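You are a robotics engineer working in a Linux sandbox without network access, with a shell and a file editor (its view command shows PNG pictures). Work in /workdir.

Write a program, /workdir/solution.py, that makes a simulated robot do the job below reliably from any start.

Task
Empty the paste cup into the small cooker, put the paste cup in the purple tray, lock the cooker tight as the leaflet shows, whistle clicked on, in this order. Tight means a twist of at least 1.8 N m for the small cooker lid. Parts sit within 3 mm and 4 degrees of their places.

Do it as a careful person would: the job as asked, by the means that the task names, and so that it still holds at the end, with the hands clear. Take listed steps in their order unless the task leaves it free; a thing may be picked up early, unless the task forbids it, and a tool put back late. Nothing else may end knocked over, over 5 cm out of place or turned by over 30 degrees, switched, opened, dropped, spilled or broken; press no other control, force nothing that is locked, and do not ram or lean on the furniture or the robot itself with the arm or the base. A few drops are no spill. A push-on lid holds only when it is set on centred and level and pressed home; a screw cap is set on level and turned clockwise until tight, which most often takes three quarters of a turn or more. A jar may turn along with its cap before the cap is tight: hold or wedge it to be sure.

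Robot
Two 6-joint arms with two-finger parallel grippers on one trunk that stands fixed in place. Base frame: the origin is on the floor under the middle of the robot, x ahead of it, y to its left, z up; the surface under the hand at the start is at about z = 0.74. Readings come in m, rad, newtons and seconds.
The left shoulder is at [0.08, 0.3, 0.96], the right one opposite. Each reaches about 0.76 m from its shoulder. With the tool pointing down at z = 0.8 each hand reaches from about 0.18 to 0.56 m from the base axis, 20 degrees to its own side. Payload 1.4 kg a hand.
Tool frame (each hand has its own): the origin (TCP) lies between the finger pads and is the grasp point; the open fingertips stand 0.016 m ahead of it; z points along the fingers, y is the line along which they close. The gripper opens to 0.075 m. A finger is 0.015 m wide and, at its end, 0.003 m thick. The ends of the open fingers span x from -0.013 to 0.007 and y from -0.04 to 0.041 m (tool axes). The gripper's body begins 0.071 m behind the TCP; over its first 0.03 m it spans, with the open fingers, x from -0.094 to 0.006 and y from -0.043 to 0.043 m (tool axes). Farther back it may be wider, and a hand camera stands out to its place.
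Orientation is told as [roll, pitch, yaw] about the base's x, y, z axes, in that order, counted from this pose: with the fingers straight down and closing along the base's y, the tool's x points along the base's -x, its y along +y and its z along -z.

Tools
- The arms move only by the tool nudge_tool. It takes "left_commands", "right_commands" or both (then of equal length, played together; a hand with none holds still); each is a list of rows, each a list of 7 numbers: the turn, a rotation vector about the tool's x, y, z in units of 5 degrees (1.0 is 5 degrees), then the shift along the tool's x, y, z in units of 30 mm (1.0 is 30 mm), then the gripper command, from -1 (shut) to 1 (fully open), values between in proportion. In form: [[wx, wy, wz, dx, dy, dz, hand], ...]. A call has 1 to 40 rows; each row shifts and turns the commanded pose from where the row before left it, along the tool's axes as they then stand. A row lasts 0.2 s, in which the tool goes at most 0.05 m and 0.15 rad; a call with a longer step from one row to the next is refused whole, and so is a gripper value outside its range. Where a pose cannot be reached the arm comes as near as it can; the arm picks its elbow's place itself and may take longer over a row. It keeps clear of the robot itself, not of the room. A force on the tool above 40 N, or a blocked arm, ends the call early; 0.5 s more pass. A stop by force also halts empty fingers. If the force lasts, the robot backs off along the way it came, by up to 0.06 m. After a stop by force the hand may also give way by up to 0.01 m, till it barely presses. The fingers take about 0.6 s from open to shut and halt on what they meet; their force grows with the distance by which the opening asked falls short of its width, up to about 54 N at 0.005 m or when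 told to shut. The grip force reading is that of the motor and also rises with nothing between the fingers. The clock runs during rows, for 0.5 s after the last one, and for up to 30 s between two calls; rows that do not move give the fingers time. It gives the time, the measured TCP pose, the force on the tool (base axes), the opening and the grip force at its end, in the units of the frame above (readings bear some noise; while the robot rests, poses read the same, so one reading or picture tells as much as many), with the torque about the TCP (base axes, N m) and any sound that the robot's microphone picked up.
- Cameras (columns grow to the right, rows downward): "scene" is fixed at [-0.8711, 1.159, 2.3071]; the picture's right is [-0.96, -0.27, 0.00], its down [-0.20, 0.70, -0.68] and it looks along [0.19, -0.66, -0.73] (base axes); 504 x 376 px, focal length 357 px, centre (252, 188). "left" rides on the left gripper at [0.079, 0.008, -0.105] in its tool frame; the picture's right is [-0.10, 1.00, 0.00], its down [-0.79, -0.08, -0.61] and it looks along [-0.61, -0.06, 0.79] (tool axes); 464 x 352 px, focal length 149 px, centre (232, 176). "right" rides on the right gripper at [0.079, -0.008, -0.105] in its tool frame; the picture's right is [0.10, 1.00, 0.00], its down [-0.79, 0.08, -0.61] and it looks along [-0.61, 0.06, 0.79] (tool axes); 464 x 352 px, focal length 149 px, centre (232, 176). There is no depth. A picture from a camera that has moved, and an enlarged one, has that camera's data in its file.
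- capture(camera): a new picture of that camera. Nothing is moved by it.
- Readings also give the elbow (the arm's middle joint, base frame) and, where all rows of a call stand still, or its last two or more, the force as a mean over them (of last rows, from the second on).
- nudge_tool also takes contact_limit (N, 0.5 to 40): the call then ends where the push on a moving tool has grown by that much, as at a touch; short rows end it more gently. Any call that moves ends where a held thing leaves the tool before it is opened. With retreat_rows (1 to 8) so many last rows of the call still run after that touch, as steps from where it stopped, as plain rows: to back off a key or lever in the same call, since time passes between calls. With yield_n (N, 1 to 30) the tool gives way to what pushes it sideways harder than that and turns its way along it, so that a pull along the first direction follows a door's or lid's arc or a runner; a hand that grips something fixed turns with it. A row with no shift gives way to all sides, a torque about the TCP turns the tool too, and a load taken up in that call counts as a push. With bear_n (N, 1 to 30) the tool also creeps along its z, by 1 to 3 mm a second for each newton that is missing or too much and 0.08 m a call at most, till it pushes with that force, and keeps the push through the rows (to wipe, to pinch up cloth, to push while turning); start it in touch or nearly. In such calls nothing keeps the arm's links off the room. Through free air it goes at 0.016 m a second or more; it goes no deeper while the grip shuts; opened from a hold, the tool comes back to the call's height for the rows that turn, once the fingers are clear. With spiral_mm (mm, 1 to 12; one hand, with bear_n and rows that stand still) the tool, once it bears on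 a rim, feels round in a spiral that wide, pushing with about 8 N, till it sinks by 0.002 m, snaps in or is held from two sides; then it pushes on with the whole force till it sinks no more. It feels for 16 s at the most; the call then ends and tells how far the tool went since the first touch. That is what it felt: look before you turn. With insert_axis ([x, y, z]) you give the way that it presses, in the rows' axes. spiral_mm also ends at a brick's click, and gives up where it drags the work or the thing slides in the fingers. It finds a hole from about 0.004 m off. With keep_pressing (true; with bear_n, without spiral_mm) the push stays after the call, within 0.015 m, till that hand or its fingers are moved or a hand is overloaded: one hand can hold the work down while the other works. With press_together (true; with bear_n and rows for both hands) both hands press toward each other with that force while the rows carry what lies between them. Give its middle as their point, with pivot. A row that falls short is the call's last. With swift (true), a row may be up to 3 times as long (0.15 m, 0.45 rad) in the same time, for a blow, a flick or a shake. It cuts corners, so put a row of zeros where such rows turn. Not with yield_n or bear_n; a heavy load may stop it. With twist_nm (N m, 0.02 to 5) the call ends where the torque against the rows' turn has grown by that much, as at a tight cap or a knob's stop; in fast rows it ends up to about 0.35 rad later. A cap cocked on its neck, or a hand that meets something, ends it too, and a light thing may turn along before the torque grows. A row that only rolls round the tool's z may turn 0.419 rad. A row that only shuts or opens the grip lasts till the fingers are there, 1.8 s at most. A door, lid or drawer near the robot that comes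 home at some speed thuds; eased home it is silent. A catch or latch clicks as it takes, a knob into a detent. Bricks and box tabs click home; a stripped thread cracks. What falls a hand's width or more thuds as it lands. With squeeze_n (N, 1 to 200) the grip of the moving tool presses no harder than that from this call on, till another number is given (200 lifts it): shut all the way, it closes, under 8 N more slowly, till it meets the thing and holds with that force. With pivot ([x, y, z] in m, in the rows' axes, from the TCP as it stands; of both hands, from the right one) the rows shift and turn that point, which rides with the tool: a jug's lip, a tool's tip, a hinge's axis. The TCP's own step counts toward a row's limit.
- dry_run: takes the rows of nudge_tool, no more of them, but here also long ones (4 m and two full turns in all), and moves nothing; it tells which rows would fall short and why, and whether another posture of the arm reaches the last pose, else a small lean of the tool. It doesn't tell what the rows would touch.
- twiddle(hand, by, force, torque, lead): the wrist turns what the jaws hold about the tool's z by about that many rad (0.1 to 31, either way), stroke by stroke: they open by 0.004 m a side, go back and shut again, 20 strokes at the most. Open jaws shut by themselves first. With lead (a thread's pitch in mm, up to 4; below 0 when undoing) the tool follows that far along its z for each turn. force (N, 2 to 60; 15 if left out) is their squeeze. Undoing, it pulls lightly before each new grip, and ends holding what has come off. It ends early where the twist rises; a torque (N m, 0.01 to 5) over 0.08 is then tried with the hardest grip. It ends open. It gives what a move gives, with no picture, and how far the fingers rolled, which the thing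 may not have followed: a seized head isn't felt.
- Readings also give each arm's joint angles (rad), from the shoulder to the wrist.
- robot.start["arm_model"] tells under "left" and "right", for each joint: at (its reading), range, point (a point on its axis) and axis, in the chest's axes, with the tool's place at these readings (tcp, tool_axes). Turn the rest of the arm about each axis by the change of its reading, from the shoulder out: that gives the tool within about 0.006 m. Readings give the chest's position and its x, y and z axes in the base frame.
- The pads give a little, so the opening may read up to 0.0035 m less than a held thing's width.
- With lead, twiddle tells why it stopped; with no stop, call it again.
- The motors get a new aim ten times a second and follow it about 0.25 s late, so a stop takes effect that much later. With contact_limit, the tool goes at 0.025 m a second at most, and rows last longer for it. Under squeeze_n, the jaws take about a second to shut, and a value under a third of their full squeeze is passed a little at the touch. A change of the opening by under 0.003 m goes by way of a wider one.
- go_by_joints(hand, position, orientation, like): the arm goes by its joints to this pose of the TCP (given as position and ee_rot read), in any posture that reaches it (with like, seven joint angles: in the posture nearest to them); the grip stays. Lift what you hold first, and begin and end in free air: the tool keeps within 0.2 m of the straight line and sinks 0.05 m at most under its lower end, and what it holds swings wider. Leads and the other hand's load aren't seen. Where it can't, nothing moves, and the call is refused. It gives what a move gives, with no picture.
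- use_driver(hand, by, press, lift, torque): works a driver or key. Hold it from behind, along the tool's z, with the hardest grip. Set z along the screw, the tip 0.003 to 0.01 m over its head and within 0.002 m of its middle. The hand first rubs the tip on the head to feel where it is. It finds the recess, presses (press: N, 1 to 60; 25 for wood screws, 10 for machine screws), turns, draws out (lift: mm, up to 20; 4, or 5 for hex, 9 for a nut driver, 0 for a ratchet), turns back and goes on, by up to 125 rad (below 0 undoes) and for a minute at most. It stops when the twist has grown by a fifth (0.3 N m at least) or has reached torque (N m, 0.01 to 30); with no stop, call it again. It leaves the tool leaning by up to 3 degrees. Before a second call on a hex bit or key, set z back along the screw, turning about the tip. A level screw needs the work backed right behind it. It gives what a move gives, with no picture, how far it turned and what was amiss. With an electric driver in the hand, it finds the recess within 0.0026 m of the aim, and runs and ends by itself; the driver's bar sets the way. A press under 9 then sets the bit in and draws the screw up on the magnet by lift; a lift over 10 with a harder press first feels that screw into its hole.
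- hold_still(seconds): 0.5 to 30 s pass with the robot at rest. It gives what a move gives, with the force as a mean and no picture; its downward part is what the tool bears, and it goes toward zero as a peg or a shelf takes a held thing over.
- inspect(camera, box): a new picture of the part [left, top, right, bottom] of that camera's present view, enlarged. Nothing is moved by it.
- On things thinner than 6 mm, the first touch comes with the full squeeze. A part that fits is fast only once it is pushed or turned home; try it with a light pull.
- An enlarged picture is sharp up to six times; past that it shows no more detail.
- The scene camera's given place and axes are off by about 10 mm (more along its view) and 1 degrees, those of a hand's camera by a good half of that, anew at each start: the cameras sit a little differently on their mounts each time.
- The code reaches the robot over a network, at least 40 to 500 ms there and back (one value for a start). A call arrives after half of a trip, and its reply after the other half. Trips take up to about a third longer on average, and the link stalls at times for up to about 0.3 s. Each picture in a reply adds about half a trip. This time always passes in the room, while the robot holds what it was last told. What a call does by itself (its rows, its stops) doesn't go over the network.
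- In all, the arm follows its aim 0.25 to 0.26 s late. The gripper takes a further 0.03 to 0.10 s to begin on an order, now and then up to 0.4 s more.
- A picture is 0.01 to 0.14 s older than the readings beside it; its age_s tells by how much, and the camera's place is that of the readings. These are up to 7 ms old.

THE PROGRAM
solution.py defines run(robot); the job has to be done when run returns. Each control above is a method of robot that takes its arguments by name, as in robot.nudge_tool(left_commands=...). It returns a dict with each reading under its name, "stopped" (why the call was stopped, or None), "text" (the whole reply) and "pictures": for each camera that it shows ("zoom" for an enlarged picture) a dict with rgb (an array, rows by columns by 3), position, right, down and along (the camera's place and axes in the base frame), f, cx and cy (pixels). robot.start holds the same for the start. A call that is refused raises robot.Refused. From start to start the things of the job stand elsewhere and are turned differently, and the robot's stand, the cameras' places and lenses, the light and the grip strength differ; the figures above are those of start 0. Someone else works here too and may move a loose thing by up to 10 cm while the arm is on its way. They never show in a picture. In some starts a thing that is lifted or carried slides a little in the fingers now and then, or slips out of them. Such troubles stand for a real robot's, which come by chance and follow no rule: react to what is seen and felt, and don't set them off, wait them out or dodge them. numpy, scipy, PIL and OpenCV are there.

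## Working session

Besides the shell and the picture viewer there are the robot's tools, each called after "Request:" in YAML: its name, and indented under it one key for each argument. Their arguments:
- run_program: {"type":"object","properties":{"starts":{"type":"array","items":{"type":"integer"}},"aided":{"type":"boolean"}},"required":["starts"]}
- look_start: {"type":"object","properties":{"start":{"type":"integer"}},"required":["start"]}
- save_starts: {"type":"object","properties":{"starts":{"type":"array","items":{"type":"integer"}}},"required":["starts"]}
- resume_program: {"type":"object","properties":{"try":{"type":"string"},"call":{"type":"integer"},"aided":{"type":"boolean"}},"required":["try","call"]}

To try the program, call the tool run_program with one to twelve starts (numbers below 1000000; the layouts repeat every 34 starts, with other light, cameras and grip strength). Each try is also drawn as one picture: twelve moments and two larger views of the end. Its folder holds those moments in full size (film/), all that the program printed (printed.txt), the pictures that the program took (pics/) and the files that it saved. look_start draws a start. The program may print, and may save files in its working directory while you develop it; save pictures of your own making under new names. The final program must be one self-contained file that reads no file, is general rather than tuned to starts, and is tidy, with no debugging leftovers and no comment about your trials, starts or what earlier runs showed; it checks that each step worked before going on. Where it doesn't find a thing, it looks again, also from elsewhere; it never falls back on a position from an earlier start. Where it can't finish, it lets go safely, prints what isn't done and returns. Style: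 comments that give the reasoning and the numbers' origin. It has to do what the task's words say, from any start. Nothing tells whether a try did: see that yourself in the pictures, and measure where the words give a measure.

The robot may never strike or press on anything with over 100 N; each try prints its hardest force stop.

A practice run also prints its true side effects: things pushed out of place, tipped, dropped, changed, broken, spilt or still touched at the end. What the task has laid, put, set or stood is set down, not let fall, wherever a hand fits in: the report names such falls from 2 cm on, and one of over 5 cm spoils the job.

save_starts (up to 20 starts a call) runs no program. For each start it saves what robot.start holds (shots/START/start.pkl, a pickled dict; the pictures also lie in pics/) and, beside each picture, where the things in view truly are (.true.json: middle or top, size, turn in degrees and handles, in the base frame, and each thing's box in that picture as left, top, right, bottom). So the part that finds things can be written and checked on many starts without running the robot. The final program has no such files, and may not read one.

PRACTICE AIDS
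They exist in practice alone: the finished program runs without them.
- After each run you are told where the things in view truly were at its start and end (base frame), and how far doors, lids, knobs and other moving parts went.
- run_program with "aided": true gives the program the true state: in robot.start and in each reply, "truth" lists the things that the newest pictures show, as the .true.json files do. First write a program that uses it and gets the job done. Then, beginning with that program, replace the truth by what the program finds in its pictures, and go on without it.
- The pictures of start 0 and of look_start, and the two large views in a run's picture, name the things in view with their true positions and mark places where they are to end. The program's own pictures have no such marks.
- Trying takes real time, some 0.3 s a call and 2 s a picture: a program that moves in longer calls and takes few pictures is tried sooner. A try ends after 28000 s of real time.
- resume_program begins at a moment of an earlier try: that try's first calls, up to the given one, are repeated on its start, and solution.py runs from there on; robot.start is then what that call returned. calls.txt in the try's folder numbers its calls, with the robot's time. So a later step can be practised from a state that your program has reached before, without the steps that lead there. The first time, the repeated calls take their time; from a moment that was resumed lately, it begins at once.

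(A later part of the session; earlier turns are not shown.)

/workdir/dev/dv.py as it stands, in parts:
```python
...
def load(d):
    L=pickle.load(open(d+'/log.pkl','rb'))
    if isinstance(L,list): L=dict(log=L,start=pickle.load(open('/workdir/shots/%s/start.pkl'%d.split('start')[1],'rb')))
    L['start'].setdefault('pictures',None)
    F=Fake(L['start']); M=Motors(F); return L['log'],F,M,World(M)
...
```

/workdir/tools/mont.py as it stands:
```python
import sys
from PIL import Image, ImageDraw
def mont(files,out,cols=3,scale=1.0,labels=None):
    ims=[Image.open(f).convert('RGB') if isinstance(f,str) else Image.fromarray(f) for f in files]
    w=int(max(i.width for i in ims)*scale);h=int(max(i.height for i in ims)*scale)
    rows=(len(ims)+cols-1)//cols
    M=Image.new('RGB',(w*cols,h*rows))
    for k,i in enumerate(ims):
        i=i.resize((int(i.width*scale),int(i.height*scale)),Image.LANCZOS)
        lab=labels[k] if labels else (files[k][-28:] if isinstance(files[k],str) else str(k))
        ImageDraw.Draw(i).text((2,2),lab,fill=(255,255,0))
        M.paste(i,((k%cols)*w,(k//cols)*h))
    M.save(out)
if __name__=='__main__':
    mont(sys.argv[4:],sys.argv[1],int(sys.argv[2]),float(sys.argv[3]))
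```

```bash
cd /workdir; cat src/70_job.py; cat dev/rec.py dev/h_trace.py
```

```text
# ----------------------------------------------------------------------- job

class Job(Hands):
    """The steps in the order of the task and of the leaflet. Each may be called again after a trouble."""

    def survey(self):
        world = self.world
        things = [thing for thing in world.things if thing.edges]
        if world.tray.pose is None:
            for arm in self.arms:
                any(world.calibrate(arm) for _ in range(2))
            self.motors.follow({arm: np.linspace(arm.q, lookout(arm, *LOOKOUTS[0]), 20) for arm in self.arms})
        self.search(things)
        world.place_leaflet(self.first_pictures[-4:])  # again, now that the things have calibrated the arms
        posts = upright(*origin(world.gasket.world())[:2], TABLE, heading(world.tray.world()) + 45 * DEG)
        world.put(world.posts, posts, np.zeros(6), world.tray)
        feet = np.vstack([place(thing.world(), thing.skin[(thing.skin[:, 2] == 0) & (
            (length(thing.skin) < 0.1) | (thing is world.tray))]) for thing in things])[:, :2]
        world.area = feet.min(0) + 0.02, feet.max(0) - 0.02

    def aim_cup(self):
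        """Hold the cup over the pot, tipped by 30 degrees, well short of running. Gives the poses for the whole pour."""
        cup, pot = self.world.cup, self.world.pot
        arm = cup.holder()
        score, poses = self.plan.pour(arm, cup.pose)
        if not np.isfinite(score):
            self.free_hands()
            raise Trouble("the cup cannot be tipped over the pot as it is held")
        before, path = pot.world(), arm.solve(pot.world() @ poses @ invert(cup.pose))
        watcher = self.watch(arm, place(before, pot.skin), path[[0, 3, 7, -1]])
        self.motors.follow({arm: path[:4]}, 0.5)
        secure = self.secure(arm, cup)
        if not secure or pot not in self.scan(watcher) or not self.unmoved(pot, before):
            self.motors.follow({arm: path[3::-1]}, 0.5)
            if secure:
                raise Trouble("the pot is not where it was")
            self.free_hands()
            raise Trouble("the cup has slid in the fingers")
        return poses

    def empty_cup(self):
        cup, pot = self.world.cup, self.world.pot
        cup.full = True
        for _ in range(3):
            if not cup.holder():
                if lean(cup.world()) > 45 * DEG:
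                    raise Trouble("the cup has fallen over with the paste in it")
                score, arm, tool = self.plan.transfer(cup, self.plan.tray_places(), pour=True)
                if not np.isfinite(score):
                    raise Trouble("no grasp of the cup allows pouring")
                self.pick(arm, cup, tool)
        if not cup.holder():
            raise Trouble("the cup keeps moving")
        arm, poses = cup.holder(), self.aim_cup()
        path = arm.solve(pot.world() @ poses @ invert(cup.pose))
        self.motors.follow({arm: path[4:]}, 0.28)
        # The paste is thick: it gets time, and a light shake for what clings.
        self.motors.send({arm: [arm.command]}, rest=20)
        self.motors.follow({arm: path[[-2, -1, -2, -1]]}, 0.8)
        self.motors.send({arm: [arm.command]}, rest=15)
        cup.full, cup.weight = False, 0.6
        self.bear(cup)
        cup.spots = [(STEEL, points, weight) for _, points, weight in cup.spots]
        self.motors.follow({arm: path[::-1]}, 0.6)
        self.see(arm, cup)

    def stow_cup(self):
        world, cup = self.world, self.world.cup
        self.fetch(cup, self.plan.tray_places)
        self.set_down(cup, self.plan.tray_places)
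        arm = self.look_at(cup)
        if world.floor(cup.world()) == TABLE or lean(cup.world()) > 10 * DEG:
            raise Trouble("the cup does not stand in the tray")
        # From above, paste colours the whole inside of the cup; a drop on the lip hardly counts.
        inside = [(YELLOW, np.vstack([ring(radius, 0.072, 12) for radius in (0.007, 0.014, 0.02)]), 1)]
        if world.shoot(arm, world.frame(arm, [cup])).spot_score(invert(arm.camera()) @ cup.world(), inside) > 0.15:
            raise Trouble("there is still paste in the cup", redo=self.empty_cup)

    def seated(self, thing, support, height, play, tilt=3.0):
        """Whether a thing sits within its play of a support's axis, within 4 mm of a height, and level to some degrees."""
        pose = invert(support.world()) @ thing.world()
        return length(origin(pose)[:2]) < play and abs(pose[2, 3] - height) < 0.004 and lean(pose) < tilt * DEG

    def seat_gasket(self):
        gasket, pot = self.world.gasket, self.world.pot
        # The outer finger comes to rest on the rim or just inside it, with the gasket in its recess or at the top of it.
        goal = Goal(pot, shift(z=POT_TOP)[None], entry=0.0)
        self.fetch(gasket, lambda: goal)
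        arm, (_, seat, watcher) = gasket.holder(), self.carry(gasket, lambda: goal)
        self.lower(gasket, goal, seat, watcher)
        if not self.seated(gasket, pot, POT_TOP - 0.0005, 0.0025):
            raise Trouble("the gasket has strayed on the way down")
        self.release(gasket, pot, opening=0.013)  # any wider, and that finger would shove the pot
        pot.spots[0] = (GLOSS, *pot.spots[0][1:])  # the rim now looks black as well as grey
        seen = self.see(watcher, gasket, pot) + self.see(arm, gasket, pot)
        if gasket not in seen or not self.seated(gasket, pot, GASKET_SEAT, 0.003):
            raise Trouble("the gasket does not lie in its seat")

    def drop_in(self, goal, seat, watcher):
        """Lower the lid and ease the jaws, so that its own weight levels it. Gives whether it is then in its seat."""
        lid, arm = self.world.lid, self.world.lid.holder()
        self.lower(lid, goal, seat, watcher)
        self.press(lid, 0.0)
        self.motors.jaws(arm, 0.046)
        # A lid that has missed rests on the rim, 9 mm higher; with one side only, that tilts it by over 3 degrees.
        seated = lid in self.see(watcher, lid, goal.support) and self.seated(lid, goal.support, LID_SEAT, 0.005, 2.2)
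        self.motors.jaws(arm, 0.0)
        self.check_grip(arm, lid)
        return seated

    def set_lid(self):
        gasket, lid, pot = self.world.gasket, self.world.lid, self.world.pot
        if pot.parent is lid:
            return
        # The far side goes in first. Weight on the handle tips a loose lid, which then cocks with that side on the rim.
        seat = upright(0, 0, LID_SEAT, LOCK_TURN) @ shift(-0.08) @ turn(1, -2.5 * DEG) @ shift(0.08)
        goal = Goal(pot, seat[None], entry=0.008)
        self.fetch(lid, lambda: goal)
        gasket.hidden = pot.hidden = False
        arm, (_, seat, watcher) = lid.holder(), self.carry(lid, lambda: goal)
        if not self.seated(gasket, pot, GASKET_SEAT, 0.004):
            raise Trouble("the gasket has left its seat", redo=self.seat_gasket)
        gasket.hidden = True
        for _ in range(3):
            if self.drop_in(goal, seat, watcher):
                break
            self.bear(lid)
            self.rise(arm, 0.02)
        else:
            raise Trouble("the lid has not dropped into its seat")
        self.press(lid, 2.0)
        # The first 10 degrees take little twist and bring the lugs under the rim; then it must not be lifted again.
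        arc = pot.world() @ turn(2, np.linspace(0, -10, 11) * DEG) @ invert(pot.world())
        try:
            self.motors.follow({arm: arm.solve(arc @ arm.tool())}, 0.15, touch=True)
        finally:
            self.release(lid, pot)
        self.see(watcher, lid, pot)

    def lock_angle(self):
        return -heading(self.world.pot.pose)

    def squeeze(self, roles, poses):
        """Push the lid's handle on in short steps until it stands. Gives the handles' angles and the twist felt."""
        pot, radius = self.world.pot.world(), roles[0][2]
        angles, push, twist, stops = np.array([0, self.lock_angle()]), 0.4, 0.0, 0
        while push < 1.6 * TWIST and stops < 3:
            # Both hands push along one line, so that the cooker does not slide.
            across, goal = (pot @ turn(2, angles.mean()))[:3, 1], angles[1] - LOCK_STEP
            for arm, way, *_ in roles:
                arm.force, arm.point = way * push / radius * across, PUSH_POINT
            try:
                self.motors.follow({arm: self.plan.line(arm, tool) for arm, tool in poses(0, goal).items()}, 0.15, True)
            except Trouble:  # the robot may take a stiff spot for a blocked arm
                stops += 1
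            x, y, z = np.transpose([place(invert(pot) @ arm.tool(), PUSH_POINT[None])[0] for arm, *_ in roles])
            before, now = angles, np.arctan2(y + [0.014, -0.014], x)
            if now[1] - now[0] < -8 * DEG or abs(z - [PUSH_HEIGHT[1], PUSH_HEIGHT[-1]]).max() > 0.013:
                break  # a hand has slipped off, or there is no stop
            # Friction makes the hand that holds read low, so the smaller reading is a lower bound.
            felt = min(abs(arm.wrench[2] + np.cross(origin(arm.tool() - pot), arm.wrench[3:])[2]) for arm in self.arms)
            angles, twist = now, max(twist, felt)
            headway = np.diff(before - now)[0] / LOCK_STEP
            if felt > TWIST and headway < 0.4:
                break
            push += 0.05 + 0.35 * np.clip(1 - headway, 0, 1)
        for arm in self.arms:
            arm.force = np.zeros(3)
        return angles, twist

    def tighten(self):
        """One hand's shut fingers stop the pot's handle while the other's push the lid's handle onto it."""
        world, plan, lid, pot = self.world, self.plan, self.world.lid, self.world.pot
        roles = plan.pushers(pot.world())
        if roles is None:
            raise Trouble("the handles are out of reach")

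        def poses(pot_angle, lid_angle):
            return {arm: plan.push_poses(pot.world(), way, pot_angle if way > 0 else lid_angle, *pose)
                    for arm, way, *pose in roles}

        for arm, *_ in roles:
            q = arm.solve(shift(z=0.05) @ poses(-8 * DEG, self.lock_angle() + 8 * DEG)[arm])
            if arm is roles[0][0]:
                self.make_way(arm, q)
            arm.opening = 0.0
            self.travel(arm, q)
        beside = poses(-5 * DEG, self.lock_angle() + 5 * DEG)
        self.motors.follow({arm: plan.line(arm, tool) for arm, tool in beside.items()}, 0.3)
        for arm, tool in beside.items():
            if length(origin(arm.tool() - tool)) > 0.015:
                raise Trouble("something is in the way beside the handles")
            self.settle(arm, PUSH_POINT, place(tool, PUSH_POINT[None])[0], gauge(tool, 6, 4, 2))
        touching = poses(0, self.lock_angle())
        self.motors.follow({arm: plan.line(arm, tool) for arm, tool in touching.items()}, 0.15, touch=True)
        angles, twist = self.squeeze(roles, poses)
        apart = poses(angles[0] - 6 * DEG, angles[1] + 6 * DEG)
        world.couple(pot.world() @ turn(2, angles[1]), max(angles[1] - angles[0], 0))
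        self.motors.send({arm: np.linspace(arm.command, arm.aim(arm.solve(tool)), 8) for arm, tool in apart.items()})
        for arm in self.arms:
            self.rise(arm, 0.07, 0.4)
        self.look_at(lid)
        if self.lock_angle() < 6 * DEG and twist < 1.0:
            world.put(pot, pot.world(), spread(0.2, 3, 3, 0.3))
            pot.hidden = True
            raise Trouble("the lid turns freely", redo=self.set_lid)
        if self.lock_angle() > 6 * DEG or twist < TWIST:
            raise Trouble("the lid is not tight")

    def press_whistle(self):
        """Press the whistle onto the pin, at one spot after another until it is heard to snap."""
        whistle, lid = self.world.whistle, self.world.lid
        # At first it is only lowered half way onto the pin, so that it presses little if it misses.
        goal = Goal(lid, shift(z=PIN_TOP - 0.005)[None], entry=0.005)
        self.fetch(whistle, lambda: goal)
        _, seat, watcher = self.carry(whistle, lambda: goal)
        self.motors.heard = ""
        # It finds the pin from 2.8 mm off. The hand's camera tells distances worst, so these are tried first.
        aside = (seat @ invert(whistle.pose))[:3, 1]
        for offset in ((0, 0), (4, 0), (-4, 0), (2, 3), (-2, -3), (2, -3), (-2, 3), (8, 0), (-8, 0)):
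            way = np.dot(offset, [np.cross(aside, UP), aside]) / 1000
            self.lower(whistle, goal, shift(*way[:2]) @ seat, watcher)
            for force in (1, 3, 5, 8):
                self.press(whistle, force)
                if "snap" in self.motors.heard:
                    self.press(whistle, 0)
                    return self.release(whistle, lid)
            self.bear(whistle)
            self.rise(whistle.holder(), 0.012)
        raise Trouble("the whistle has not clicked on")

    def click_whistle(self):
        whistle, lid = self.world.whistle, self.world.lid
        if whistle.parent is not lid:
            self.press_whistle()
        self.world.put(whistle, lid.world() @ shift(z=WHISTLE_SEAT), spread(1, 0, 1, 2), lid)
        self.look_at(whistle)

    def withdraw(self):
        with contextlib.suppress(Trouble):
            self.free_hands()
        for arm in self.arms:
            self.park(arm)
            thing = self.world.held(arm)
            if thing:  # no proper place was found for it, so it is lowered to the table where it is parked
                self.rise(arm, TABLE - place(thing.world(), thing.skin)[:, 2].min())
                self.release(thing)

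    def work(self, steps):
        """Carry out steps of (method, things needed, words) in order. Gives the words for those not done."""
        methods, index, fresh = [step[0] for step in steps], 0, True
        troubles = dict.fromkeys(methods, 0)
        while index < len(steps) and max(troubles.values()) < 6:
            method, needed, _ = steps[index]
            try:
                if not fresh:
                    self.recover(needed, again=troubles[method] % 3 == 2)
                method()
                index, fresh = index + 1, True
            except Trouble as trouble:
                print("Trouble: %s." % trouble)
                troubles[method] += 1
                index, fresh = methods.index(trouble.redo or method), False
        return [words for _, _, words in steps[index:]]


def run(robot):
    job = Job(robot)
    tray, pot, lid, cup, gasket, whistle, *_ = job.world.things
    undone = job.work([
        (job.survey, [], "find the things"),
        (job.empty_cup, [cup, pot], "empty the paste cup into the cooker"),
        (job.stow_cup, [cup, tray], "put the cup in the tray"),
        (job.seat_gasket, [gasket, pot], "lay the gasket in the rim"),
        (job.set_lid, [lid, pot], "set the lid on"),
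        (job.tighten, [lid], "turn the lid tight"),
        (job.click_whistle, [whistle, lid], "click the whistle on")])
    undone += job.work([(job.withdraw, [], "clear the hands")])
    print("Not done: %s." % "; ".join(undone) if undone else "All steps are done.")
# ---- dev harness
import pickle, time as _time
np.set_printoptions(precision=4, suppress=True, linewidth=200)
def say(*a):
    with open('say.txt', 'a') as f: print(*a, file=f)
class Rec:
    def __init__(s, robot):
        s.robot = robot; s.start = robot.start; s.Refused = robot.Refused; s.n = 0; s.t = {}; s.log = []; s.moves = []; s.last = robot.start; s.truth = {o['name']: o for o in robot.start.get('truth', [])}; s.fresh = []; s.old = {}
    def __getattr__(s, k):
        def f(**kw):
            s.n += 1; t0 = _time.time(); r = s.old.pop(s.n, None) or getattr(s.robot, k)(**kw); s.t[k] = s.t.get(k, 0) + _time.time() - t0
            for l in r['text'].splitlines():
                if r.get('stopped') or any(w in l for w in ('short', 'reach', 'heard', 'clear')): say('    TEXT', l[:200]) if ':' not in l[:30] or any(w in l for w in ('short', 'reach', 'heard', 'clear', 'stop')) else 0
            if 'left_position' in r: s.last = r; s.moves.append((s.n, {a: b for a, b in r.items() if a not in ('pictures', 'truth')}))
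            if r.get('truth'): s.truth.update({o['name']: o for o in r['truth']}); s.fresh = [o['name'] for o in r['truth']]
            if k in ('capture', 'inspect'):
                s.log.append(dict(n=s.n, h=kw['camera'], box=kw.get('box'), cam=list(r['pictures'].values())[0], r={a: b for a, b in s.last.items() if a not in ('pictures', 'text', 'truth')}, truth=dict(s.truth), fresh=s.fresh))
            return r
        return f
    def replay(s, d, last):
        L = pickle.load(open('/workdir/runs/%s/log.pkl' % d, 'rb'))
        s.old = {n: dict(dict(text=''), **m) for n, m in L['moves'] if n <= last}
        s.old.update({e['n']: dict(text='', pictures={'x': e['cam']}, truth=[e['truth'][k] for k in e['fresh']]) for e in L['log'] if e['n'] <= last})
    def save(s): pickle.dump(dict(start={k: v for k, v in s.start.items() if k != 'pictures'}, log=s.log, moves=s.moves), open('log.pkl', 'wb'))
# ---- dev: trace
import traceback, json as _json
NAMES={'tray':'purple tray','lid':'small cooker lid','pot':'small cooker','cup':'paste cup','gasket':'gasket','whistle':'red-topped whistle','leaflet':'leaflet'}
def true_pose(truth,name):
    o=truth.get(NAMES.get(name))
    if o is None or name=='leaflet': return None
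    a=o['yaw']*DEG; off={'pot':0.054,'lid':0.0625}.get(name,0); x,y=o['centre'][0]-off*np.cos(a),o['centre'][1]-off*np.sin(a)
    return upright(x,y,o['foot_top_z'][0],a if name in('pot','lid','tray') else 0)
def fm(v,k=1e3,n=1): return '('+','.join(('%.'+str(n)+'f')%(x*k) for x in np.ravel(v))+')'
def nm(a): return a.name if hasattr(a,'name') else ('goal:'+nm(a.support) if isinstance(a,Goal) else ('%.3g'%a if isinstance(a,float) else (a if isinstance(a,str) else '')))
R=None; J=None; DEPTH=[0]; PICS=True
def stamp(): return '%3d %5.1f '%(R.n,R.last['time_s'])+' '*DEPTH[0]
def traced(cls,name,after=None,pre=True):
    f=getattr(cls,name)
    def g(self,*a,**k):
        if pre: say(stamp()+name,*[nm(x) for x in a])
        DEPTH[0]+=1
        try: r=f(self,*a,**k)
        except Trouble as t:
            if not getattr(t,'said',0): t.said=1; say(stamp()+'TROUBLE',t)
            raise
        finally: DEPTH[0]-=1
        if after:
            o=after(self,r,*a,**k)
            if o: say(stamp()+o)
        return r
    setattr(cls,name,g)
def dots(im,px,col,s,r=1.0):
    for u,v in px:
        if abs(u)<3000 and abs(v)<3000: cv2.circle(im,(int(round((u*s-.5)*16)),int(round((v*s-.5)*16))),int(r*16),col,-1,cv2.LINE_AA,4)
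def a_find(W,ok,pic,t):
    if not PICS: return ('+' if ok else 'MISS')+' %s %s'%(pic.arm.name[0],t.name)+('' if t.pose is None else ' s%.2f'%W.visible(pic,t,t.world())[1]) if not ok and t.pose is not None and W.visible(pic,t,t.world())[1]>.1 else None
    e=R.log[-1]
    if 'im' not in e.keys():
        im=cv2.resize(e['cam']['rgb'],None,fx=2,fy=2,interpolation=cv2.INTER_CUBIC); m=cv2.resize(np.isinf(pic.free).astype(np.uint8),None,fx=2,fy=2,interpolation=cv2.INTER_NEAREST)
        im[cv2.morphologyEx(m,cv2.MORPH_GRADIENT,np.ones((2,2)))>0]=(0,255,255); 
        for x in R.log: x.pop('im',None)
        e['im']=im
    share=0
    if t.pose is not None:
        rows,share=W.visible(pic,t,t.world())
        if len(rows): dots(e['im'],pic.project(invert(pic.arm.camera())@t.world(),rows[:,:3])[0],(0,255,0) if ok else (255,0,0),2)
    cv2.imwrite('v%03d.jpg'%e['n'],e['im'][...,::-1],[1,88])
    if not ok and share<.3 and e['box'] is None: return
    T=true_pose(R.truth,t.name) if NAMES[t.name] in R.fresh else None; o=''
    if t.pose is not None:
        P=t.world(); o=' at'+fm(origin(P),1,4)+('y%.1f'%(heading(P)/DEG) if t.turns else '')+' l%.1f'%(lean(P)/DEG)
        tr=R.truth.get(NAMES[t.name],{})
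        if T is not None and tr.get('tilt',0)>3: o+=' tilt%d mid'%tr['tilt']+fm(place(P,(t.skin.min(0)+t.skin.max(0))[None]/2)[0]-tr['centre'])
        elif T is not None: o+=' err'+fm(origin(P)-origin(T))+('y%.1f'%(((heading(P)-heading(T))/DEG+90)%180-90) if t.turns else '')
    n=getattr(W,'note',None); W.note=None
    return '%s %s %s s%.1f%s %s'%('+' if ok else 'MISS',pic.arm.name[0],t.name,share,o,'' if n is None else ' '.join('%.2f/%.2f'%x for x in n[0])+' !%d'%n[1])
def a_settle(H,r,arm,point,goal,allowed): return 'settled '+fm(allowed@(place(arm.tool(),point[None])[0]-goal),1)
def a_straight(H,r,arm,tool,*a,**k): return 'straight %s to%s miss%s rot%s'%(arm.name[0],fm(origin(tool),1,3),fm(origin(arm.tool())-origin(tool)),fm(difference(tool,arm.tool())[:3],1/DEG))
def a_travel(H,r,arm,*qs): return 'travel %s %s t%d miss%s'%(arm.name[0],fm(origin(arm.tool()),1,3),np.arccos(-arm.tool()[2,2])/DEG,fm(min((arm.q-q for q in qs),key=length),1/DEG))
def rel(arm):
    W=J.world; t=W.held(arm)
    if t is None: return ''
    b=W.lid if t is W.whistle else W.pot; P=t.world(); d=origin(P)-origin(b.world())
    return ' %s rel%s l%.1f'%(t.name,fm(d),lean(P)/DEG)+(' y%.1f'%(heading(invert(b.world())@P)/DEG) if t.turns else '') if length(d[:2])<.03 else ' z%.4f'%P[2,3]
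traced(World,'detect',lambda W,ok,pic,t:'detect %s %s '%(t.name,ok)+' '.join('%.2f,%.2f,%d'%x for x in getattr(W,'scores',[]) if isinstance(x,tuple))[:100]+(' l%.0f'%(lean(t.world())/DEG) if ok else '') if t.handled else None,False)
traced(World,'find',a_find,False); traced(Hands,'settle',a_settle,False); traced(Hands,'straight',a_straight,False); traced(Hands,'travel',a_travel,False)
traced(Motors,'adjust',lambda M,r,arm,c:'adjust'+fm(c,1/DEG,2)+rel(arm),False)
traced(Motors,'jaws',lambda M,r,arm,o:'jaws %s %.0f -> %.1f'%(arm.name[0],o*1e3,arm.width*1e3)+rel(arm),False)
traced(Motors,'exert',lambda M,r,arm,l,p:'lean %.1f%s F%s %s'%(l[2],rel(arm),fm(arm.wrench[3:],1),M.heard),False)
traced(Motors,'sink',lambda M,r,arm,p,d:'sink %.1f%s F%s lead%s %s'%(d*1e3,rel(arm),fm(arm.wrench[3:],1),fm(arm.lead(),1/DEG),M.heard),False)
def a_follow(M,r,paths,*a,**k):
    if all(length(a.force[:2])>0 for a in M.arms):
        P=J.world.pot.world(); return 'push %.1fN '%length(M.arms[0].force)+' '.join('%s tip%s tw%.2f F%s'%(a.name[0],fm(place(invert(P)@a.tool(),PUSH_POINT[None]),1e3,0),a.wrench[2]+np.cross(origin(a.tool())-origin(P),a.wrench[3:])[2],fm(a.wrench[3:],1,0)) for a in M.arms)
traced(Motors,'follow',a_follow,False)
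traced(Job,'squeeze',lambda J,r,*a:'SQUEEZED %s twist %.2f'%(fm(r[0],1/DEG),r[1]),False)
def a_seated(H,r,t,s,h,*a):
    P=invert(s.world())@t.world(); return 'SEATED %s %s %s up %.1f tilt %.1f yaw %.1f'%(r,t.name,fm(origin(P)[:2]),(P[2,3]-h)*1e3,lean(P)/DEG,heading(P)/DEG)
traced(Job,'seated',a_seated,False)
traced(Hands,'secure',lambda H,r,a,t:None if r else 'INSECURE %s %s w%.1f'%(t.name,fm(origin(invert(t.pose))-t.taken),a.width*1e3),False)
for n in 'search look_at pick carry lower release set_down recover'.split(): traced(Hands,n)
for n in 'survey empty_cup stow_cup seat_gasket set_lid tighten click_whistle'.split(): traced(Job,n)
_init=Job.__init__
def _job(self,robot):
    global J; J=self; _init(self,robot)
Job.__init__=_job
#CUT
# state is saved at each step's start; RESUME = (run dir, call) goes on from there
RESUME=None
ARM=('q','foot','play','reading','offset','mount','command','lag','bias','force','point','opening','width','travel','wrench','snags')
def dump(step):
    W=J.world; pickle.dump(dict(step=step,start=R.start0,arms=[{k:getattr(a,k) for k in ARM} for a in J.arms],cov=W.cov,area=W.area,truth=R.truth,rng=W.random,fall=J.fall,
        things=[(t.pose,getattr(t.parent,'name',None),t.hidden,t.weight,t.spots,t.handled,t.full) for t in W.things],fallen=[t.fallen for t in W.things],taken=[t.taken for t in W.things]),open('state%03d.pkl'%R.n,'wb'))
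_work=Job.work
def work(self,steps):
    global RESUME
    if RESUME:
        S=RESUME; RESUME=None; W=self.world; W.cov,W.area=S['cov'],S['area']; by={x.name:x for x in (*W.things,*self.arms)}
        W.random=S.get('rng',W.random); self.fall=S.get('fall')
        for t,f in zip(W.things,S.get('fallen',[])): t.fallen=f
        for t,f in zip(W.things,S.get('taken',[])): t.taken=f
        for a,d in zip(self.arms,S['arms']): a.__dict__.update(d)
        for t,(t.pose,p,t.hidden,t.weight,t.spots,t.handled,t.full) in zip(W.things,S['things']): t.parent=by.get(p)
        steps=steps[[s[0].__name__ for s in steps].index(S['step']):]
    return _work(self,steps)
Job.work=work
LIMIT=3; _recover=Hands.recover
def recover(self,needed,again):
    global LIMIT; LIMIT-=1
    if LIMIT<0: raise SystemExit('too many troubles')
    for a in self.arms:
        t=self.world.held(a)
        if t and a.width<.002: say(stamp()+'LOST',t.name,fm(origin(t.world()),1,3))
    return _recover(self,needed,again)
Hands.recover=recover
def saving(name):
    f=getattr(Job,name)
    def g(self): dump(name); return f(self)
    g.__name__=name; setattr(Job,name,g)
for n in 'survey empty_cup stow_cup seat_gasket set_lid tighten click_whistle'.split(): saving(n)
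_run=run
def run(robot):
    global R,RESUME; R=Rec(robot); t0=_time.time(); R.start0=robot.start
    if RESUME:
        R.replay(RESUME[0],RESUME[-1]); R.n=RESUME[1]; RESUME=pickle.load(open('/workdir/runs/%s/state%03d.pkl'%RESUME[:2],'rb')); R.start=R.start0=RESUME['start']; R.truth=RESUME['truth']; R.last=R.start
    try: _run(R)
    except SystemExit: say('ABORTED')
    except BaseException: say(traceback.format_exc()); raise
    finally:
        for x in R.log: x.pop('im',None)
        R.save(); say('real %.0f s, %d calls, %d pictures'%(_time.time()-t0,R.n,len(R.log)),{k:round(v) for k,v in R.t.items()},'cpu %.0f'%_time.process_time())
```

```bash
cd /workdir; grep -n "set_lid" runs/038_start15/say.txt | head; awk '/set_lid/{f=1} f' runs/038_start15/say.txt | cut -c1-170 | head -90; cat dev/x.py
```

```text
194:100 284.4 set_lid
297:146 518.7 set_lid
100 284.4 set_lid
100 284.4  pick right lid 
101 291.2   travel r (0.448,-0.444,0.879) t21 miss(0.2,0.3,0.1,0.4,0.9,-0.4)
102 291.2   + r tray s0.8 at(0.4854,0.3542,0.7399)y156.4 l0.3 err(0.4,3.2,-0.1)y-0.6 0.66/0.49 !5
102 291.2   + r pot s0.4 at(0.5585,-0.0326,0.7398)y149.9 l0.1 err(2.7,2.4,-0.2)y-0.1 0.63/0.35 0.77/0.52 !2
102 291.2   + r lid s0.7 at(0.4490,-0.3425,0.7401)y-90.8 l0.0 err(-0.1,2.0,0.1)y0.2 0.94/0.80 0.93/0.58 !3
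102 291.2   + r cup s1.0 at(0.4703,0.4726,0.7436) l0.0 err(1.3,2.6,-0.4) 0.66/0.21 !5
102 291.2   MISS r whistle s0.9 at(0.5751,0.4076,0.7440) l0.2 err(1.1,2.6,-0.0) 0.40/0.11 !7
102 291.2   + r gasket s0.2 at(0.5602,-0.0323,0.8452) l0.2 err(2.2,1.7,0.2) 1.00/0.66 !3
103 295.7   straight r to(0.448,-0.448,0.820) miss(2.0,0.7,-1.7) rot(0.1,-0.2,-0.1)
104 295.7   + r lid s0.6 at(0.4491,-0.3428,0.7401)y-90.7 l0.0 err(0.0,1.8,0.1)y0.3 0.88/0.82 1.00/0.70 !2
105 299.1   straight r to(0.448,-0.448,0.771) miss(1.6,0.2,-0.5) rot(-0.0,-0.1,-0.1)
105 299.1   settled (0.1,-0.8,-0.2)
106 300.9   jaws r 0 -> 38.7
107 303.8   straight r to(0.449,-0.447,0.830) miss(-4.5,2.0,-10.7) rot(-1.6,-0.7,0.6)
107 303.8  carry lid 
108 308.5   travel l (0.297,0.476,1.086) t20 miss(-0.6,-1.0,-0.3,0.7,0.7,-0.3)
109 315.9   travel r (0.465,-0.044,0.943) t20 miss(-0.2,-1.4,-1.2,-0.3,-0.4,-0.5)
110 320.6   travel l (0.338,0.097,1.058) t45 miss(0.2,0.0,-0.6,0.0,-0.6,1.4)
111 320.6   + l pot s0.5 at(0.5592,-0.0325,0.7398)y150.2 l0.1 err(3.5,2.5,-0.2)y0.2 0.66/0.44 0.95/1.04 !1
111 320.6   + l gasket s0.5 at(0.5603,-0.0317,0.8452) l0.2 err(2.3,2.3,0.2) 1.00/0.71 !2
111 320.6  SEATED True gasket (-0.6,-1.3) up 0.5 tilt 0.2 yaw -169.8
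111 320.6  lower lid goal:pot  left
112 320.6   + l lid s0.7 at(0.5677,-0.0277,0.9144)y-173.2 l1.8 err(2.7,2.7,1.4)y-0.2 0.71/0.30 1.00/0.89 !2
113 325.9   straight r to(0.458,-0.044,0.894) miss(2.1,1.1,3.8) rot(-0.1,-0.6,0.4)
114 327.3    adjust(0.00,0.00,0.00,0.36,0.24,0.00) lid rel(3.7,2.0,125.3) l1.2 y36.3
115 328.7    adjust(0.00,0.00,0.00,0.27,0.00,0.00) lid rel(3.1,1.8,125.0) l1.3 y36.2
115 328.7   settled (0.7,0.1,0.5)
116 328.7   + l pot s0.4 at(0.5588,-0.0322,0.7398)y150.2 l0.1 err(3.0,2.8,-0.2)y0.2 0.71/0.58 0.98/1.01 !8
116 328.7   + l lid s0.7 at(0.5610,-0.0301,0.8625)y-173.6 l1.4 err(2.8,3.3,-0.5)y0.4 0.89/0.39 0.98/0.92 !3
117 332.8   sink 25.3 lid rel(-1.0,-0.1,103.0) l3.0 y36.3 F(-2.8,-0.3,-2.0) lead(0.0,1.8,-0.2,0.2,-0.0,0.1) 
118 334.8  lean -0.0 lid rel(-1.8,-0.8,98.2) l3.5 y36.2 F(-2.4,-2.2,-0.7) 
119 336.6  jaws r 46 -> 45.5 lid rel(-2.0,-1.0,98.1) l3.5 y36.1
120 336.6  MISS l lid s0.6 at(0.5569,-0.0332,0.8379)y-173.6 l3.5 tilt49 mid(55.5,65.3,60.6) 0.60/0.41 0.29/0.12 !1
120 336.6  + l pot s0.3 at(0.5589,-0.0322,0.7397)y150.3 l0.1 err(3.1,2.8,-0.3)y0.3 0.68/0.31 0.98/0.99 !0
121 340.1  jaws r 0 -> 0.0 lid rel(-1.9,-0.8,98.7) l3.5 y36.1
121 340.1  TROUBLE the lid has left the hand
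121 340.1 LOST lid (0.557,-0.033,0.838)
121 340.1 recover  
122 342.9  straight r to(0.455,-0.044,0.935) miss(-1.3,-4.2,4.3) rot(0.2,0.2,-0.1)
123 346.7  travel l (0.301,0.479,1.081) t20 miss(-0.2,0.1,-0.3,0.1,0.3,-1.6)
124 348.4  jaws l 75 -> 74.7
125 352.8  travel r (0.295,-0.478,1.074) t18 miss(-0.5,-0.4,1.7,0.0,0.5,-0.6)
126 354.6  jaws r 75 -> 75.2
126 354.6  search 
127 360.8   travel r (0.419,-0.066,0.875) t4 miss(0.3,-0.2,-0.3,0.4,0.1,0.1)
128 360.8   + r tray s0.6 at(0.4854,0.3541,0.7402)y156.8 l0.3 err(0.4,3.1,0.2)y-0.2 0.96/1.12 !2
128 360.8   + r pot s0.3 at(0.5585,-0.0317,0.7397)y150.3 l0.1 err(2.7,3.3,-0.3)y0.3 0.60/0.67 1.00/1.21 !4
128 360.8    detect lid False 0.13,0.25,0 0.10,0.16,0 0.20,0.42,31 0.22,0.17,31 0.23,0.28,31
128 360.8   + r cup s1.0 at(0.4699,0.4727,0.7436) l0.1 err(0.9,2.7,-0.4) 0.95/0.36 !1
128 360.8   + r whistle s0.9 at(0.5747,0.4073,0.7440) l0.2 err(0.7,2.3,-0.0) 0.89/0.86 !2
129 375.5   travel r (0.444,-0.097,1.011) t15 miss(-0.3,-0.2,-0.8,0.1,0.2,-0.5)
130 375.5   + r tray s0.9 at(0.4860,0.3537,0.7401)y156.8 l0.2 err(1.0,2.7,0.1)y-0.2 1.00/1.16 !0
130 375.5   + r pot s0.7 at(0.5585,-0.0318,0.7398)y150.4 l0.1 err(2.8,3.2,-0.2)y0.4 0.65/0.55 0.98/0.90 !3
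130 375.5    detect lid False 0.17,0.24,0 0.13,0.29,0 0.28,0.44,22 0.16,0.31,22 0.30,0.52,41
130 375.5   + r cup s1.0 at(0.4697,0.4656,0.7434) l0.5 err(0.7,-4.4,-0.6) 0.95/0.30 !3
130 375.5   + r whistle s0.9 at(0.5745,0.4073,0.7440) l0.2 err(0.5,2.3,-0.0) 0.87/0.17 !1
131 396.0   travel l (0.442,0.160,0.932) t5 miss(0.1,0.8,-0.9,-0.8,-0.0,0.8)
132 396.0   + l tray s0.7 at(0.4859,0.3537,0.7401)y156.6 l0.2 err(0.9,2.7,0.1)y-0.4 1.00/1.25 !2
132 396.0   + l pot s0.4 at(0.5585,-0.0320,0.7398)y150.1 l0.1 err(2.8,3.0,-0.2)y0.1 0.81/0.69 0.87/1.18 !3
132 396.0    detect lid False 0.12,0.26,0 0.05,0.14,0 0.45,0.47,31 0.41,0.39,31 0.28,0.06,41
132 396.0   + l cup s0.9 at(0.4697,0.4669,0.7433) l0.5 err(0.7,-3.1,-0.7) 0.51/0.23 !2
132 396.0   + l whistle s0.9 at(0.5747,0.4066,0.7440) l0.2 err(0.7,1.6,-0.0) 0.91/0.37 !3
133 411.9   travel r (0.440,-0.082,0.974) t15 miss(0.0,-0.1,-0.3,-0.2,0.2,-0.0)
134 411.9   + r tray s0.8 at(0.4855,0.3537,0.7401)y156.5 l0.2 err(0.5,2.7,0.1)y-0.5 1.00/1.22 !0
134 411.9   + r pot s0.6 at(0.5583,-0.0322,0.7398)y150.4 l0.1 err(2.6,2.8,-0.2)y0.4 0.54/0.41 1.00/1.18 !2
134 411.9    detect lid False 0.00,0.20,0 0.13,0.21,0 0.14,0.17,0 0.18,0.30,31 0.23,0.25,31 0.34,0.33,41
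134 411.9   + r cup s0.4 at(0.4691,0.4687,0.7433) l0.8 err(0.1,-1.3,-0.7) 0.88/0.29 !2
134 411.9   + r whistle s0.9 at(0.5749,0.4068,0.7440) l0.2 err(0.9,1.8,-0.0) 0.89/0.50 !1
135 429.4   travel r (0.328,-0.305,1.080) t20 miss(-1.0,-0.9,1.0,-0.5,-0.0,-0.9)
136 429.4   + r tray s0.6 at(0.4855,0.3533,0.7401)y156.6 l0.2 err(0.5,2.3,0.1)y-0.4 1.00/1.23 !2
136 429.4   + r pot s0.6 at(0.5582,-0.0325,0.7398)y150.3 l0.1 err(2.5,2.5,-0.2)y0.3 0.43/0.30 1.00/1.03 !0
136 429.4    detect lid False 0.11,0.33,0 0.16,0.26,0 0.14,0.14,0 0.38,0.51,41 0.33,0.15,41
136 429.4   + r whistle s0.9 at(0.5750,0.4070,0.7440) l0.2 err(1.0,2.0,-0.0) 0.80/0.38 !0
137 448.8   travel l (0.325,0.300,1.079) t19 miss(0.1,-0.7,0.8,0.2,-0.1,-0.3)
138 448.8   + l tray s0.9 at(0.4855,0.3532,0.7400)y156.9 l0.2 err(0.5,2.2,0.0)y-0.1 0.95/1.13 !3
138 448.8   + l pot s0.6 at(0.5584,-0.0324,0.7398)y150.0 l0.1 err(2.7,2.6,-0.2)y0.0 0.61/0.33 0.93/0.99 !1
138 448.8    detect lid False 0.10,0.19,0 0.21,0.35,0 0.18,0.18,0 0.09,0.07,41 0.32,0.14,41
138 448.8   + l cup s0.9 at(0.4690,0.4705,0.7427) l0.9 err(-0.0,0.5,-1.3) 0.75/0.48 !3
138 448.8   + l whistle s0.9 at(0.5745,0.4063,0.7440) l0.2 err(0.5,1.3,0.0) 0.89/0.22 !4
139 466.9   travel r (0.351,-0.097,1.053) t18 miss(0.2,-0.1,-0.4,-0.2,0.0,0.3)
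140 466.9   + r tray s0.9 at(0.4860,0.3529,0.7401)y156.6 l0.1 err(1.0,1.9,0.1)y-0.4 1.00/1.22 !1
140 466.9   + r pot s0.6 at(0.5578,-0.0326,0.7398)y150.0 l0.1 err(2.0,2.4,-0.2)y-0.0 0.61/0.41 1.00/1.00 !3
140 466.9    detect lid False 0.23,0.27,0 0.08,0.18,0 0.14,0.28,0 0.40,0.39,31 0.18,0.22,41 0.18,0.24,22
140 466.9   + r cup s1.0 at(0.4697,0.4710,0.7426) l1.2 err(0.7,1.0,-1.4) 0.92/0.34 !2
140 466.9   + r whistle s0.9 at(0.5746,0.4058,0.7440) l0.2 err(0.6,0.8,0.0) 0.87/0.47 !1
141 485.3   travel l (0.350,0.102,1.050) t17 miss(0.5,0.1,-0.2,0.4,-0.5,0.6)
142 485.3   + l tray s0.9 at(0.4855,0.3530,0.7401)y156.3 l0.1 err(0.5,2.0,0.1)y-0.7 0.99/1.23 !3
142 485.3   + l pot s0.6 at(0.5541,-0.0269,0.7396)y149.7 l0.4 err(-1.7,8.1,-0.4)y-0.3 0.63/0.43 0.62/0.69 !3
142 485.3    detect lid False 0.12,0.36,0 0.23,0.30,0 0.14,0.13,0 0.18,0.18,41 0.33,0.30,41 0.48,-0.10,41
RESUME=('031_start10',0,108)
def tl():
    t=R.truth['small cooker lid']; p=R.truth['small cooker']; u=lambda o,k:np.array(o['centre'][:2])-k*np.array([np.cos(np.radians(o['yaw'])),np.sin(np.radians(o['yaw']))])
    W=J.world; P=invert(W.pot.world())@W.lid.world(); P=turn(2,-heading(P))@P
    return 'TRUE z%.3f t%d f%.3f pitch %.1f y%d d%s | est pitch %.1f roll %.1f %s'%(t['centre'][2],t['tilt'],t['foot_top_z'][0],(t['centre'][2]-.0248-t['foot_top_z'][0])/.1515/DEG,(t['yaw']-p['yaw'])%360,fm(u(t,.0625)-u(p,.054)),-P[2,0]/DEG,P[2,1]/DEG,fm(origin(P)))
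def set_lid(self):
        gasket, lid, pot = self.world.gasket, self.world.lid, self.world.pot
        goal = Goal(pot, upright(0, 0, LID_SEAT, LOCK_TURN)[None], entry=0.008)
        self.fetch(lid, lambda: goal)
        gasket.hidden = pot.hidden = False
        arm, (_, seat, watcher) = lid.holder(), self.carry(lid, lambda: goal)
        gasket.hidden = True
        self.lower(lid, goal, seat, watcher)
        self.press(lid, 3.0)
        def look(w): self.see(watcher, lid, pot); say('XX',w,tl(),fm(arm.wrench[:3],1,2),fm(arm.wrench[3:],1,1))
        look('pressed')
        for bias,dx,f in ((2.5,0,0),(2.5,.0015,1.5),(2.5,-.0015,0)):
            self.bear(lid); self.rise(arm,.02); look('risen')
            seat=upright(0,0,LID_SEAT,LOCK_TURN)@shift(dx-.08)@turn(1,-bias*DEG)@shift(.08)
            self.lower(lid, goal, seat, watcher); look('sunk')
            self.press(lid,f); look('press %d'%f)
            arm.force=np.zeros(3)
            self.motors.jaws(arm,0.046); look('open')
            self.motors.jaws(arm,0.0); look('shut')
            self.motors.exert(arm,-6*UP,np.zeros(3)); look('tip 6')
            self.motors.exert(arm,-0*UP,np.zeros(3))
        raise SystemExit
Job.set_lid=set_lid
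```

```bash
cd /workdir; for s in 10 11 13 16 18; do echo == $s; grep -n -A12 "sink.*lid rel" runs/038_start$s/say.txt | grep -v "pot s" | cut -c1-150 | head -14; done
```

```text
== 10
171:107 241.8   sink 20.1 lid rel(-0.3,0.3,99.1) l4.1 y37.5 F(-1.7,-1.2,-2.1) lead(0.0,1.4,0.1,0.2,-0.0,-0.0) 
172-108 243.4  lean -0.0 lid rel(-1.5,-1.6,92.5) l4.8 y37.3 F(-0.3,-1.3,-1.5) 
173-109 244.8  jaws r 46 -> 46.3 lid rel(-2.2,-2.1,92.0) l5.1 y37.5
174-110 244.8  + l lid s0.7 at(0.5084,-0.0331,0.8363)y-172.1 l0.8 err(1.5,2.2,-1.7)y-0.1 0.94/0.45 1.00/0.93 !4
176-110 244.8  SEATED True lid (-1.2,-0.1) up -2.2 tilt 0.6 yaw 37.7
177-111 247.0  jaws r 0 -> 37.7 lid rel(1.4,-0.2,95.8) l0.8 y37.7
178-112 248.6  lean -2.0 lid rel(0.9,-0.3,95.3) l0.9 y37.8 F(-0.5,-0.8,-0.1) 
179-113 251.8  release lid pot
180-114 253.1   jaws r 70 -> 69.8
181-115 255.6   straight r to(0.392,-0.032,0.954) miss(-2.3,-1.7,0.2) rot(0.1,0.2,-0.3)
182-116 255.6  + l lid s0.8 at(0.5085,-0.0330,0.8376)y179.2 l0.2 err(2.0,2.1,-0.4)y0.2 0.84/0.55 0.96/0.96 !4
== 11
141: 90 201.6   sink 23.4 lid rel(0.3,0.3,103.6) l3.2 y36.2 F(-1.9,-1.6,-1.5) lead(0.0,2.0,-0.1,0.4,-0.2,0.1) 
142- 91 203.2  lean -0.0 lid rel(-1.0,-1.1,95.4) l4.2 y36.3 F(-1.4,-2.8,-0.8) 
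143- 92 204.6  jaws r 46 -> 45.7 lid rel(-1.8,-2.2,95.0) l4.4 y36.2
144- 93 204.6  + l lid s0.6 at(0.4263,0.0729,0.8409)y-137.7 l0.3 err(2.9,3.1,2.9)y0.3 0.82/0.66 0.96/1.03 !3
146- 93 204.6  SEATED True lid (-0.2,-2.5) up 3.0 tilt 0.2 yaw 36.6
147- 94 206.8  jaws r 0 -> 38.9 lid rel(0.4,2.0,100.9) l0.4 y36.6
148- 95 208.4  lean -2.0 lid rel(0.1,2.2,100.9) l0.5 y36.6 F(0.2,1.5,2.4) 
149- 96 211.5  release lid pot
150- 97 212.9   jaws r 70 -> 69.3
151- 98 215.3   straight r to(0.334,0.012,0.951) miss(-0.5,-2.9,-1.8) rot(0.2,0.6,-0.1)
152- 99 215.3  + l lid s0.9 at(0.4255,0.0717,0.8382)y-146.4 l0.3 err(1.0,2.7,0.2)y0.6 0.90/0.73 0.95/0.88 !2
== 13
291:160 426.9   sink 21.4 lid rel(-1.0,0.5,100.8) l3.4 y36.6 F(-0.3,0.3,-2.6) lead(0.0,1.8,-0.2,0.4,-0.2,0.1) 
292-161 429.0  lean -0.0 lid rel(-2.0,0.3,97.5) l3.8 y36.7 F(-0.9,-1.0,-0.6) 
293-162 430.8  jaws r 46 -> 46.5 lid rel(-2.0,0.2,97.6) l3.8 y36.6
294-163 430.8  + l lid s0.7 at(0.5561,-0.1370,0.8392)y-177.2 l0.1 err(3.7,0.7,1.2)y-0.2 0.95/0.38 0.96/0.92 !5
296-163 430.8  SEATED True lid (-0.9,-0.6) up 0.5 tilt 0.1 yaw 36.6
297-164 434.3  jaws r 0 -> 37.9 lid rel(0.9,0.2,98.3) l0.2 y36.7
298-165 436.4  lean -2.0 lid rel(0.6,0.1,97.9) l0.2 y36.7 F(0.6,1.0,1.2) 
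299-166 439.8  release lid pot
300-167 441.7   jaws r 70 -> 69.9
301-168 444.6   straight r to(0.442,-0.126,0.954) miss(-1.5,-5.5,0.6) rot(0.2,0.4,-0.1)
302-169 444.6  + l lid s0.8 at(0.5561,-0.1370,0.8381)y173.8 l0.1 err(4.0,0.5,0.1)y-0.2 0.94/0.48 0.96/0.91 !1
== 16
260:146 350.6   sink 20.7 lid rel(-0.0,-0.6,100.9) l3.2 y36.3 F(-2.2,0.4,-2.9) lead(0.0,1.8,-0.2,0.5,0.0,-0.0) 
261-147 352.4  lean -0.0 lid rel(-1.2,-1.1,94.1) l3.9 y36.2 F(-0.9,-1.3,-1.2) 
262-148 354.1  jaws r 46 -> 45.3 lid rel(-3.1,-1.6,93.2) l4.3 y36.3
263-149 354.1  + l lid s0.7 at(0.5565,-0.1201,0.8384)y-149.1 l0.5 err(3.5,0.7,0.4)y-1.1 0.77/0.36 0.94/0.92 !2
265-149 354.1  SEATED True lid (-1.0,0.5) up 0.7 tilt 0.5 yaw 36.0
266-150 356.8  jaws r 0 -> 38.2 lid rel(1.1,-0.5,98.8) l0.6 y36.1
267-151 358.6  lean -2.0 lid rel(1.1,-0.8,98.7) l0.6 y36.0 F(0.8,1.0,0.5) 
268-152 361.9  release lid pot
269-153 363.5   jaws r 70 -> 70.4
270-154 366.1   straight r to(0.453,-0.161,0.949) miss(-2.2,-0.8,1.9) rot(0.0,0.5,-0.2)
271-155 366.1  + l lid s0.9 at(0.5561,-0.1210,0.8381)y-157.5 l0.2 err(2.6,-0.4,0.1)y-0.5 0.75/0.38 1.00/0.88 !1
== 18
137: 81 204.9   sink 22.3 lid rel(-1.8,-0.8,101.0) l4.1 y36.7 F(-0.7,-1.2,-2.8) lead(0.0,1.7,0.1,-0.0,-0.0,-0.1) 
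138- 82 206.6  lean -0.0 lid rel(-0.8,-0.2,99.2) l4.0 y36.8 F(-3.2,-0.3,-0.1) 
139- 83 208.1  jaws r 46 -> 46.1 lid rel(-0.8,-0.2,99.2) l4.0 y36.8
140- 84 208.1  + l lid s0.7 at(0.5592,-0.0842,0.8386)y-173.2 l0.3 err(2.2,1.2,0.6)y-0.2 0.98/0.37 0.98/0.92 !7
142- 84 208.1  SEATED True lid (-0.2,-0.3) up 0.8 tilt 0.3 yaw 36.7
143- 85 210.8  jaws r 0 -> 38.3 lid rel(0.4,0.6,98.8) l0.3 y36.8
144- 86 212.6  lean -2.0 lid rel(0.2,0.5,98.8) l0.4 y36.8 F(1.3,0.3,0.9) 
145- 87 215.7  release lid pot
146- 88 217.2   jaws r 70 -> 70.1
147- 89 219.8   straight r to(0.447,-0.080,0.955) miss(-2.5,-1.2,0.9) rot(0.1,0.5,-0.3)
148- 90 219.8  + l lid s0.8 at(0.5590,-0.0837,0.8381)y178.0 l0.1 err(1.5,1.5,0.1)y-0.0 0.91/0.50 0.96/0.95 !0
```

```bash
cd /workdir; python3 - <<'P'
import pickle, numpy as np
np.set_printoptions(precision=3, suppress=True, linewidth=200)
for s,ns in ((15,(115,117,118,119,121)),(13,(160,161,162)),(18,(81,82,83))):
    L=pickle.load(open('runs/038_start%d/log.pkl'%s,'rb'))
    for n,m in L['moves']:
        if n in ns: print(s,n,m['time_s'],np.array(m['right_position']),np.degrees(m['right_ee_rot']),m['right_width'],m['right_grip_force'],m['right_wrist_torque'],m['right_contact_force'],[l for l in m['text'].splitlines() if 'heard' in l or 'sound' in l])
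P
cat runs/038_start15/printed.txt | tail -20; ls runs/038_start15 | head -20; ls runs/038_start15/film; python3 tools/mont.py tmp/m.png 2 0.8 runs/038_start15/v116.jpg runs/038_start15/v120.jpg runs/038_start15/v128.jpg runs/038_start15/v132.jpg
```

```text
15 115 328.7 [ 0.455 -0.038  0.9  ] [  3.495 -20.168   2.807] 0.0387 57.2 [-0.02, 0.05, 0.04] [0.6, 0.3, -4.0] []
15 117 332.8 [ 0.454 -0.042  0.882] [  2.292 -18.507   3.037] 0.0387 56.6 [0.01, 0.07, -0.04] [-2.8, -0.3, -2.0] []
15 118 334.8 [ 0.453 -0.042  0.879] [  2.12  -18.105   3.094] 0.0387 56.7 [0.07, -0.28, 0.03] [-2.4, -2.2, -0.7] []
15 119 336.6 [ 0.453 -0.041  0.88 ] [  2.12  -18.105   3.094] 0.0455 0.0 [0.03, -0.01, 0.0] [0.4, -0.2, -0.9] []
15 121 340.1 [ 0.453 -0.042  0.88 ] [  2.12  -18.22    3.094] 0.0 41.4 [0.0, -0.01, -0.02] [1.2, 0.8, -1.2] []
13 160 426.9 [ 0.446 -0.143  0.884] [  0.115 -23.319   4.183] 0.0383 54.4 [-0.02, 0.04, 0.03] [-0.3, 0.3, -2.6] []
13 161 429.0 [ 0.445 -0.143  0.882] [  0.    -22.918   4.297] 0.0383 54.4 [0.02, -0.23, 0.02] [-0.9, -1.0, -0.6] []
13 162 430.8 [ 0.446 -0.143  0.882] [  0.    -22.918   4.297] 0.0465 0.0 [0.03, 0.02, -0.02] [0.5, 0.6, 0.7] []
18 81 204.9 [ 0.45  -0.101  0.88 ] [ -1.49  -20.684   9.511] 0.0385 58.9 [0.02, 0.08, -0.01] [-0.7, -1.2, -2.8] []
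18 82 206.6 [ 0.451 -0.1    0.878] [ -1.49  -20.798   9.626] 0.0386 58.8 [0.07, -0.46, -0.01] [-3.2, -0.3, -0.1] []
18 83 208.1 [ 0.451 -0.1    0.878] [ -1.49  -20.798   9.626] 0.0461 0.1 [0.05, 0.0, -0.03] [0.2, -0.2, 0.5] []
Trouble: stopped in row 1 (left hand): the held thing left the tool; the commanded pose is now the measured one.
Trouble: stopped in row 9 (left hand): the held thing left the tool; the commanded pose is now the measured one.
Trouble: the lid has left the hand.
Trouble: no grasp leads on with the lid.
calls.txt
film
film.png
log.pkl
pics
printed.txt
say.txt
solution.py
state000.pkl
state009.pkl
state026.pkl
state047.pkl
state061.pkl
state077.pkl
state100.pkl
state146.pkl
v004.jpg
v005.jpg
v007.jpg
v009.jpg
00_0s.png
01_29s.png
02_54s.png
03_80s.png
04_106s.png
05_134s.png
06_181s.png
07_236s.png
08_280s.png
09_333s.png
10_430s.png
11_520s.png
```

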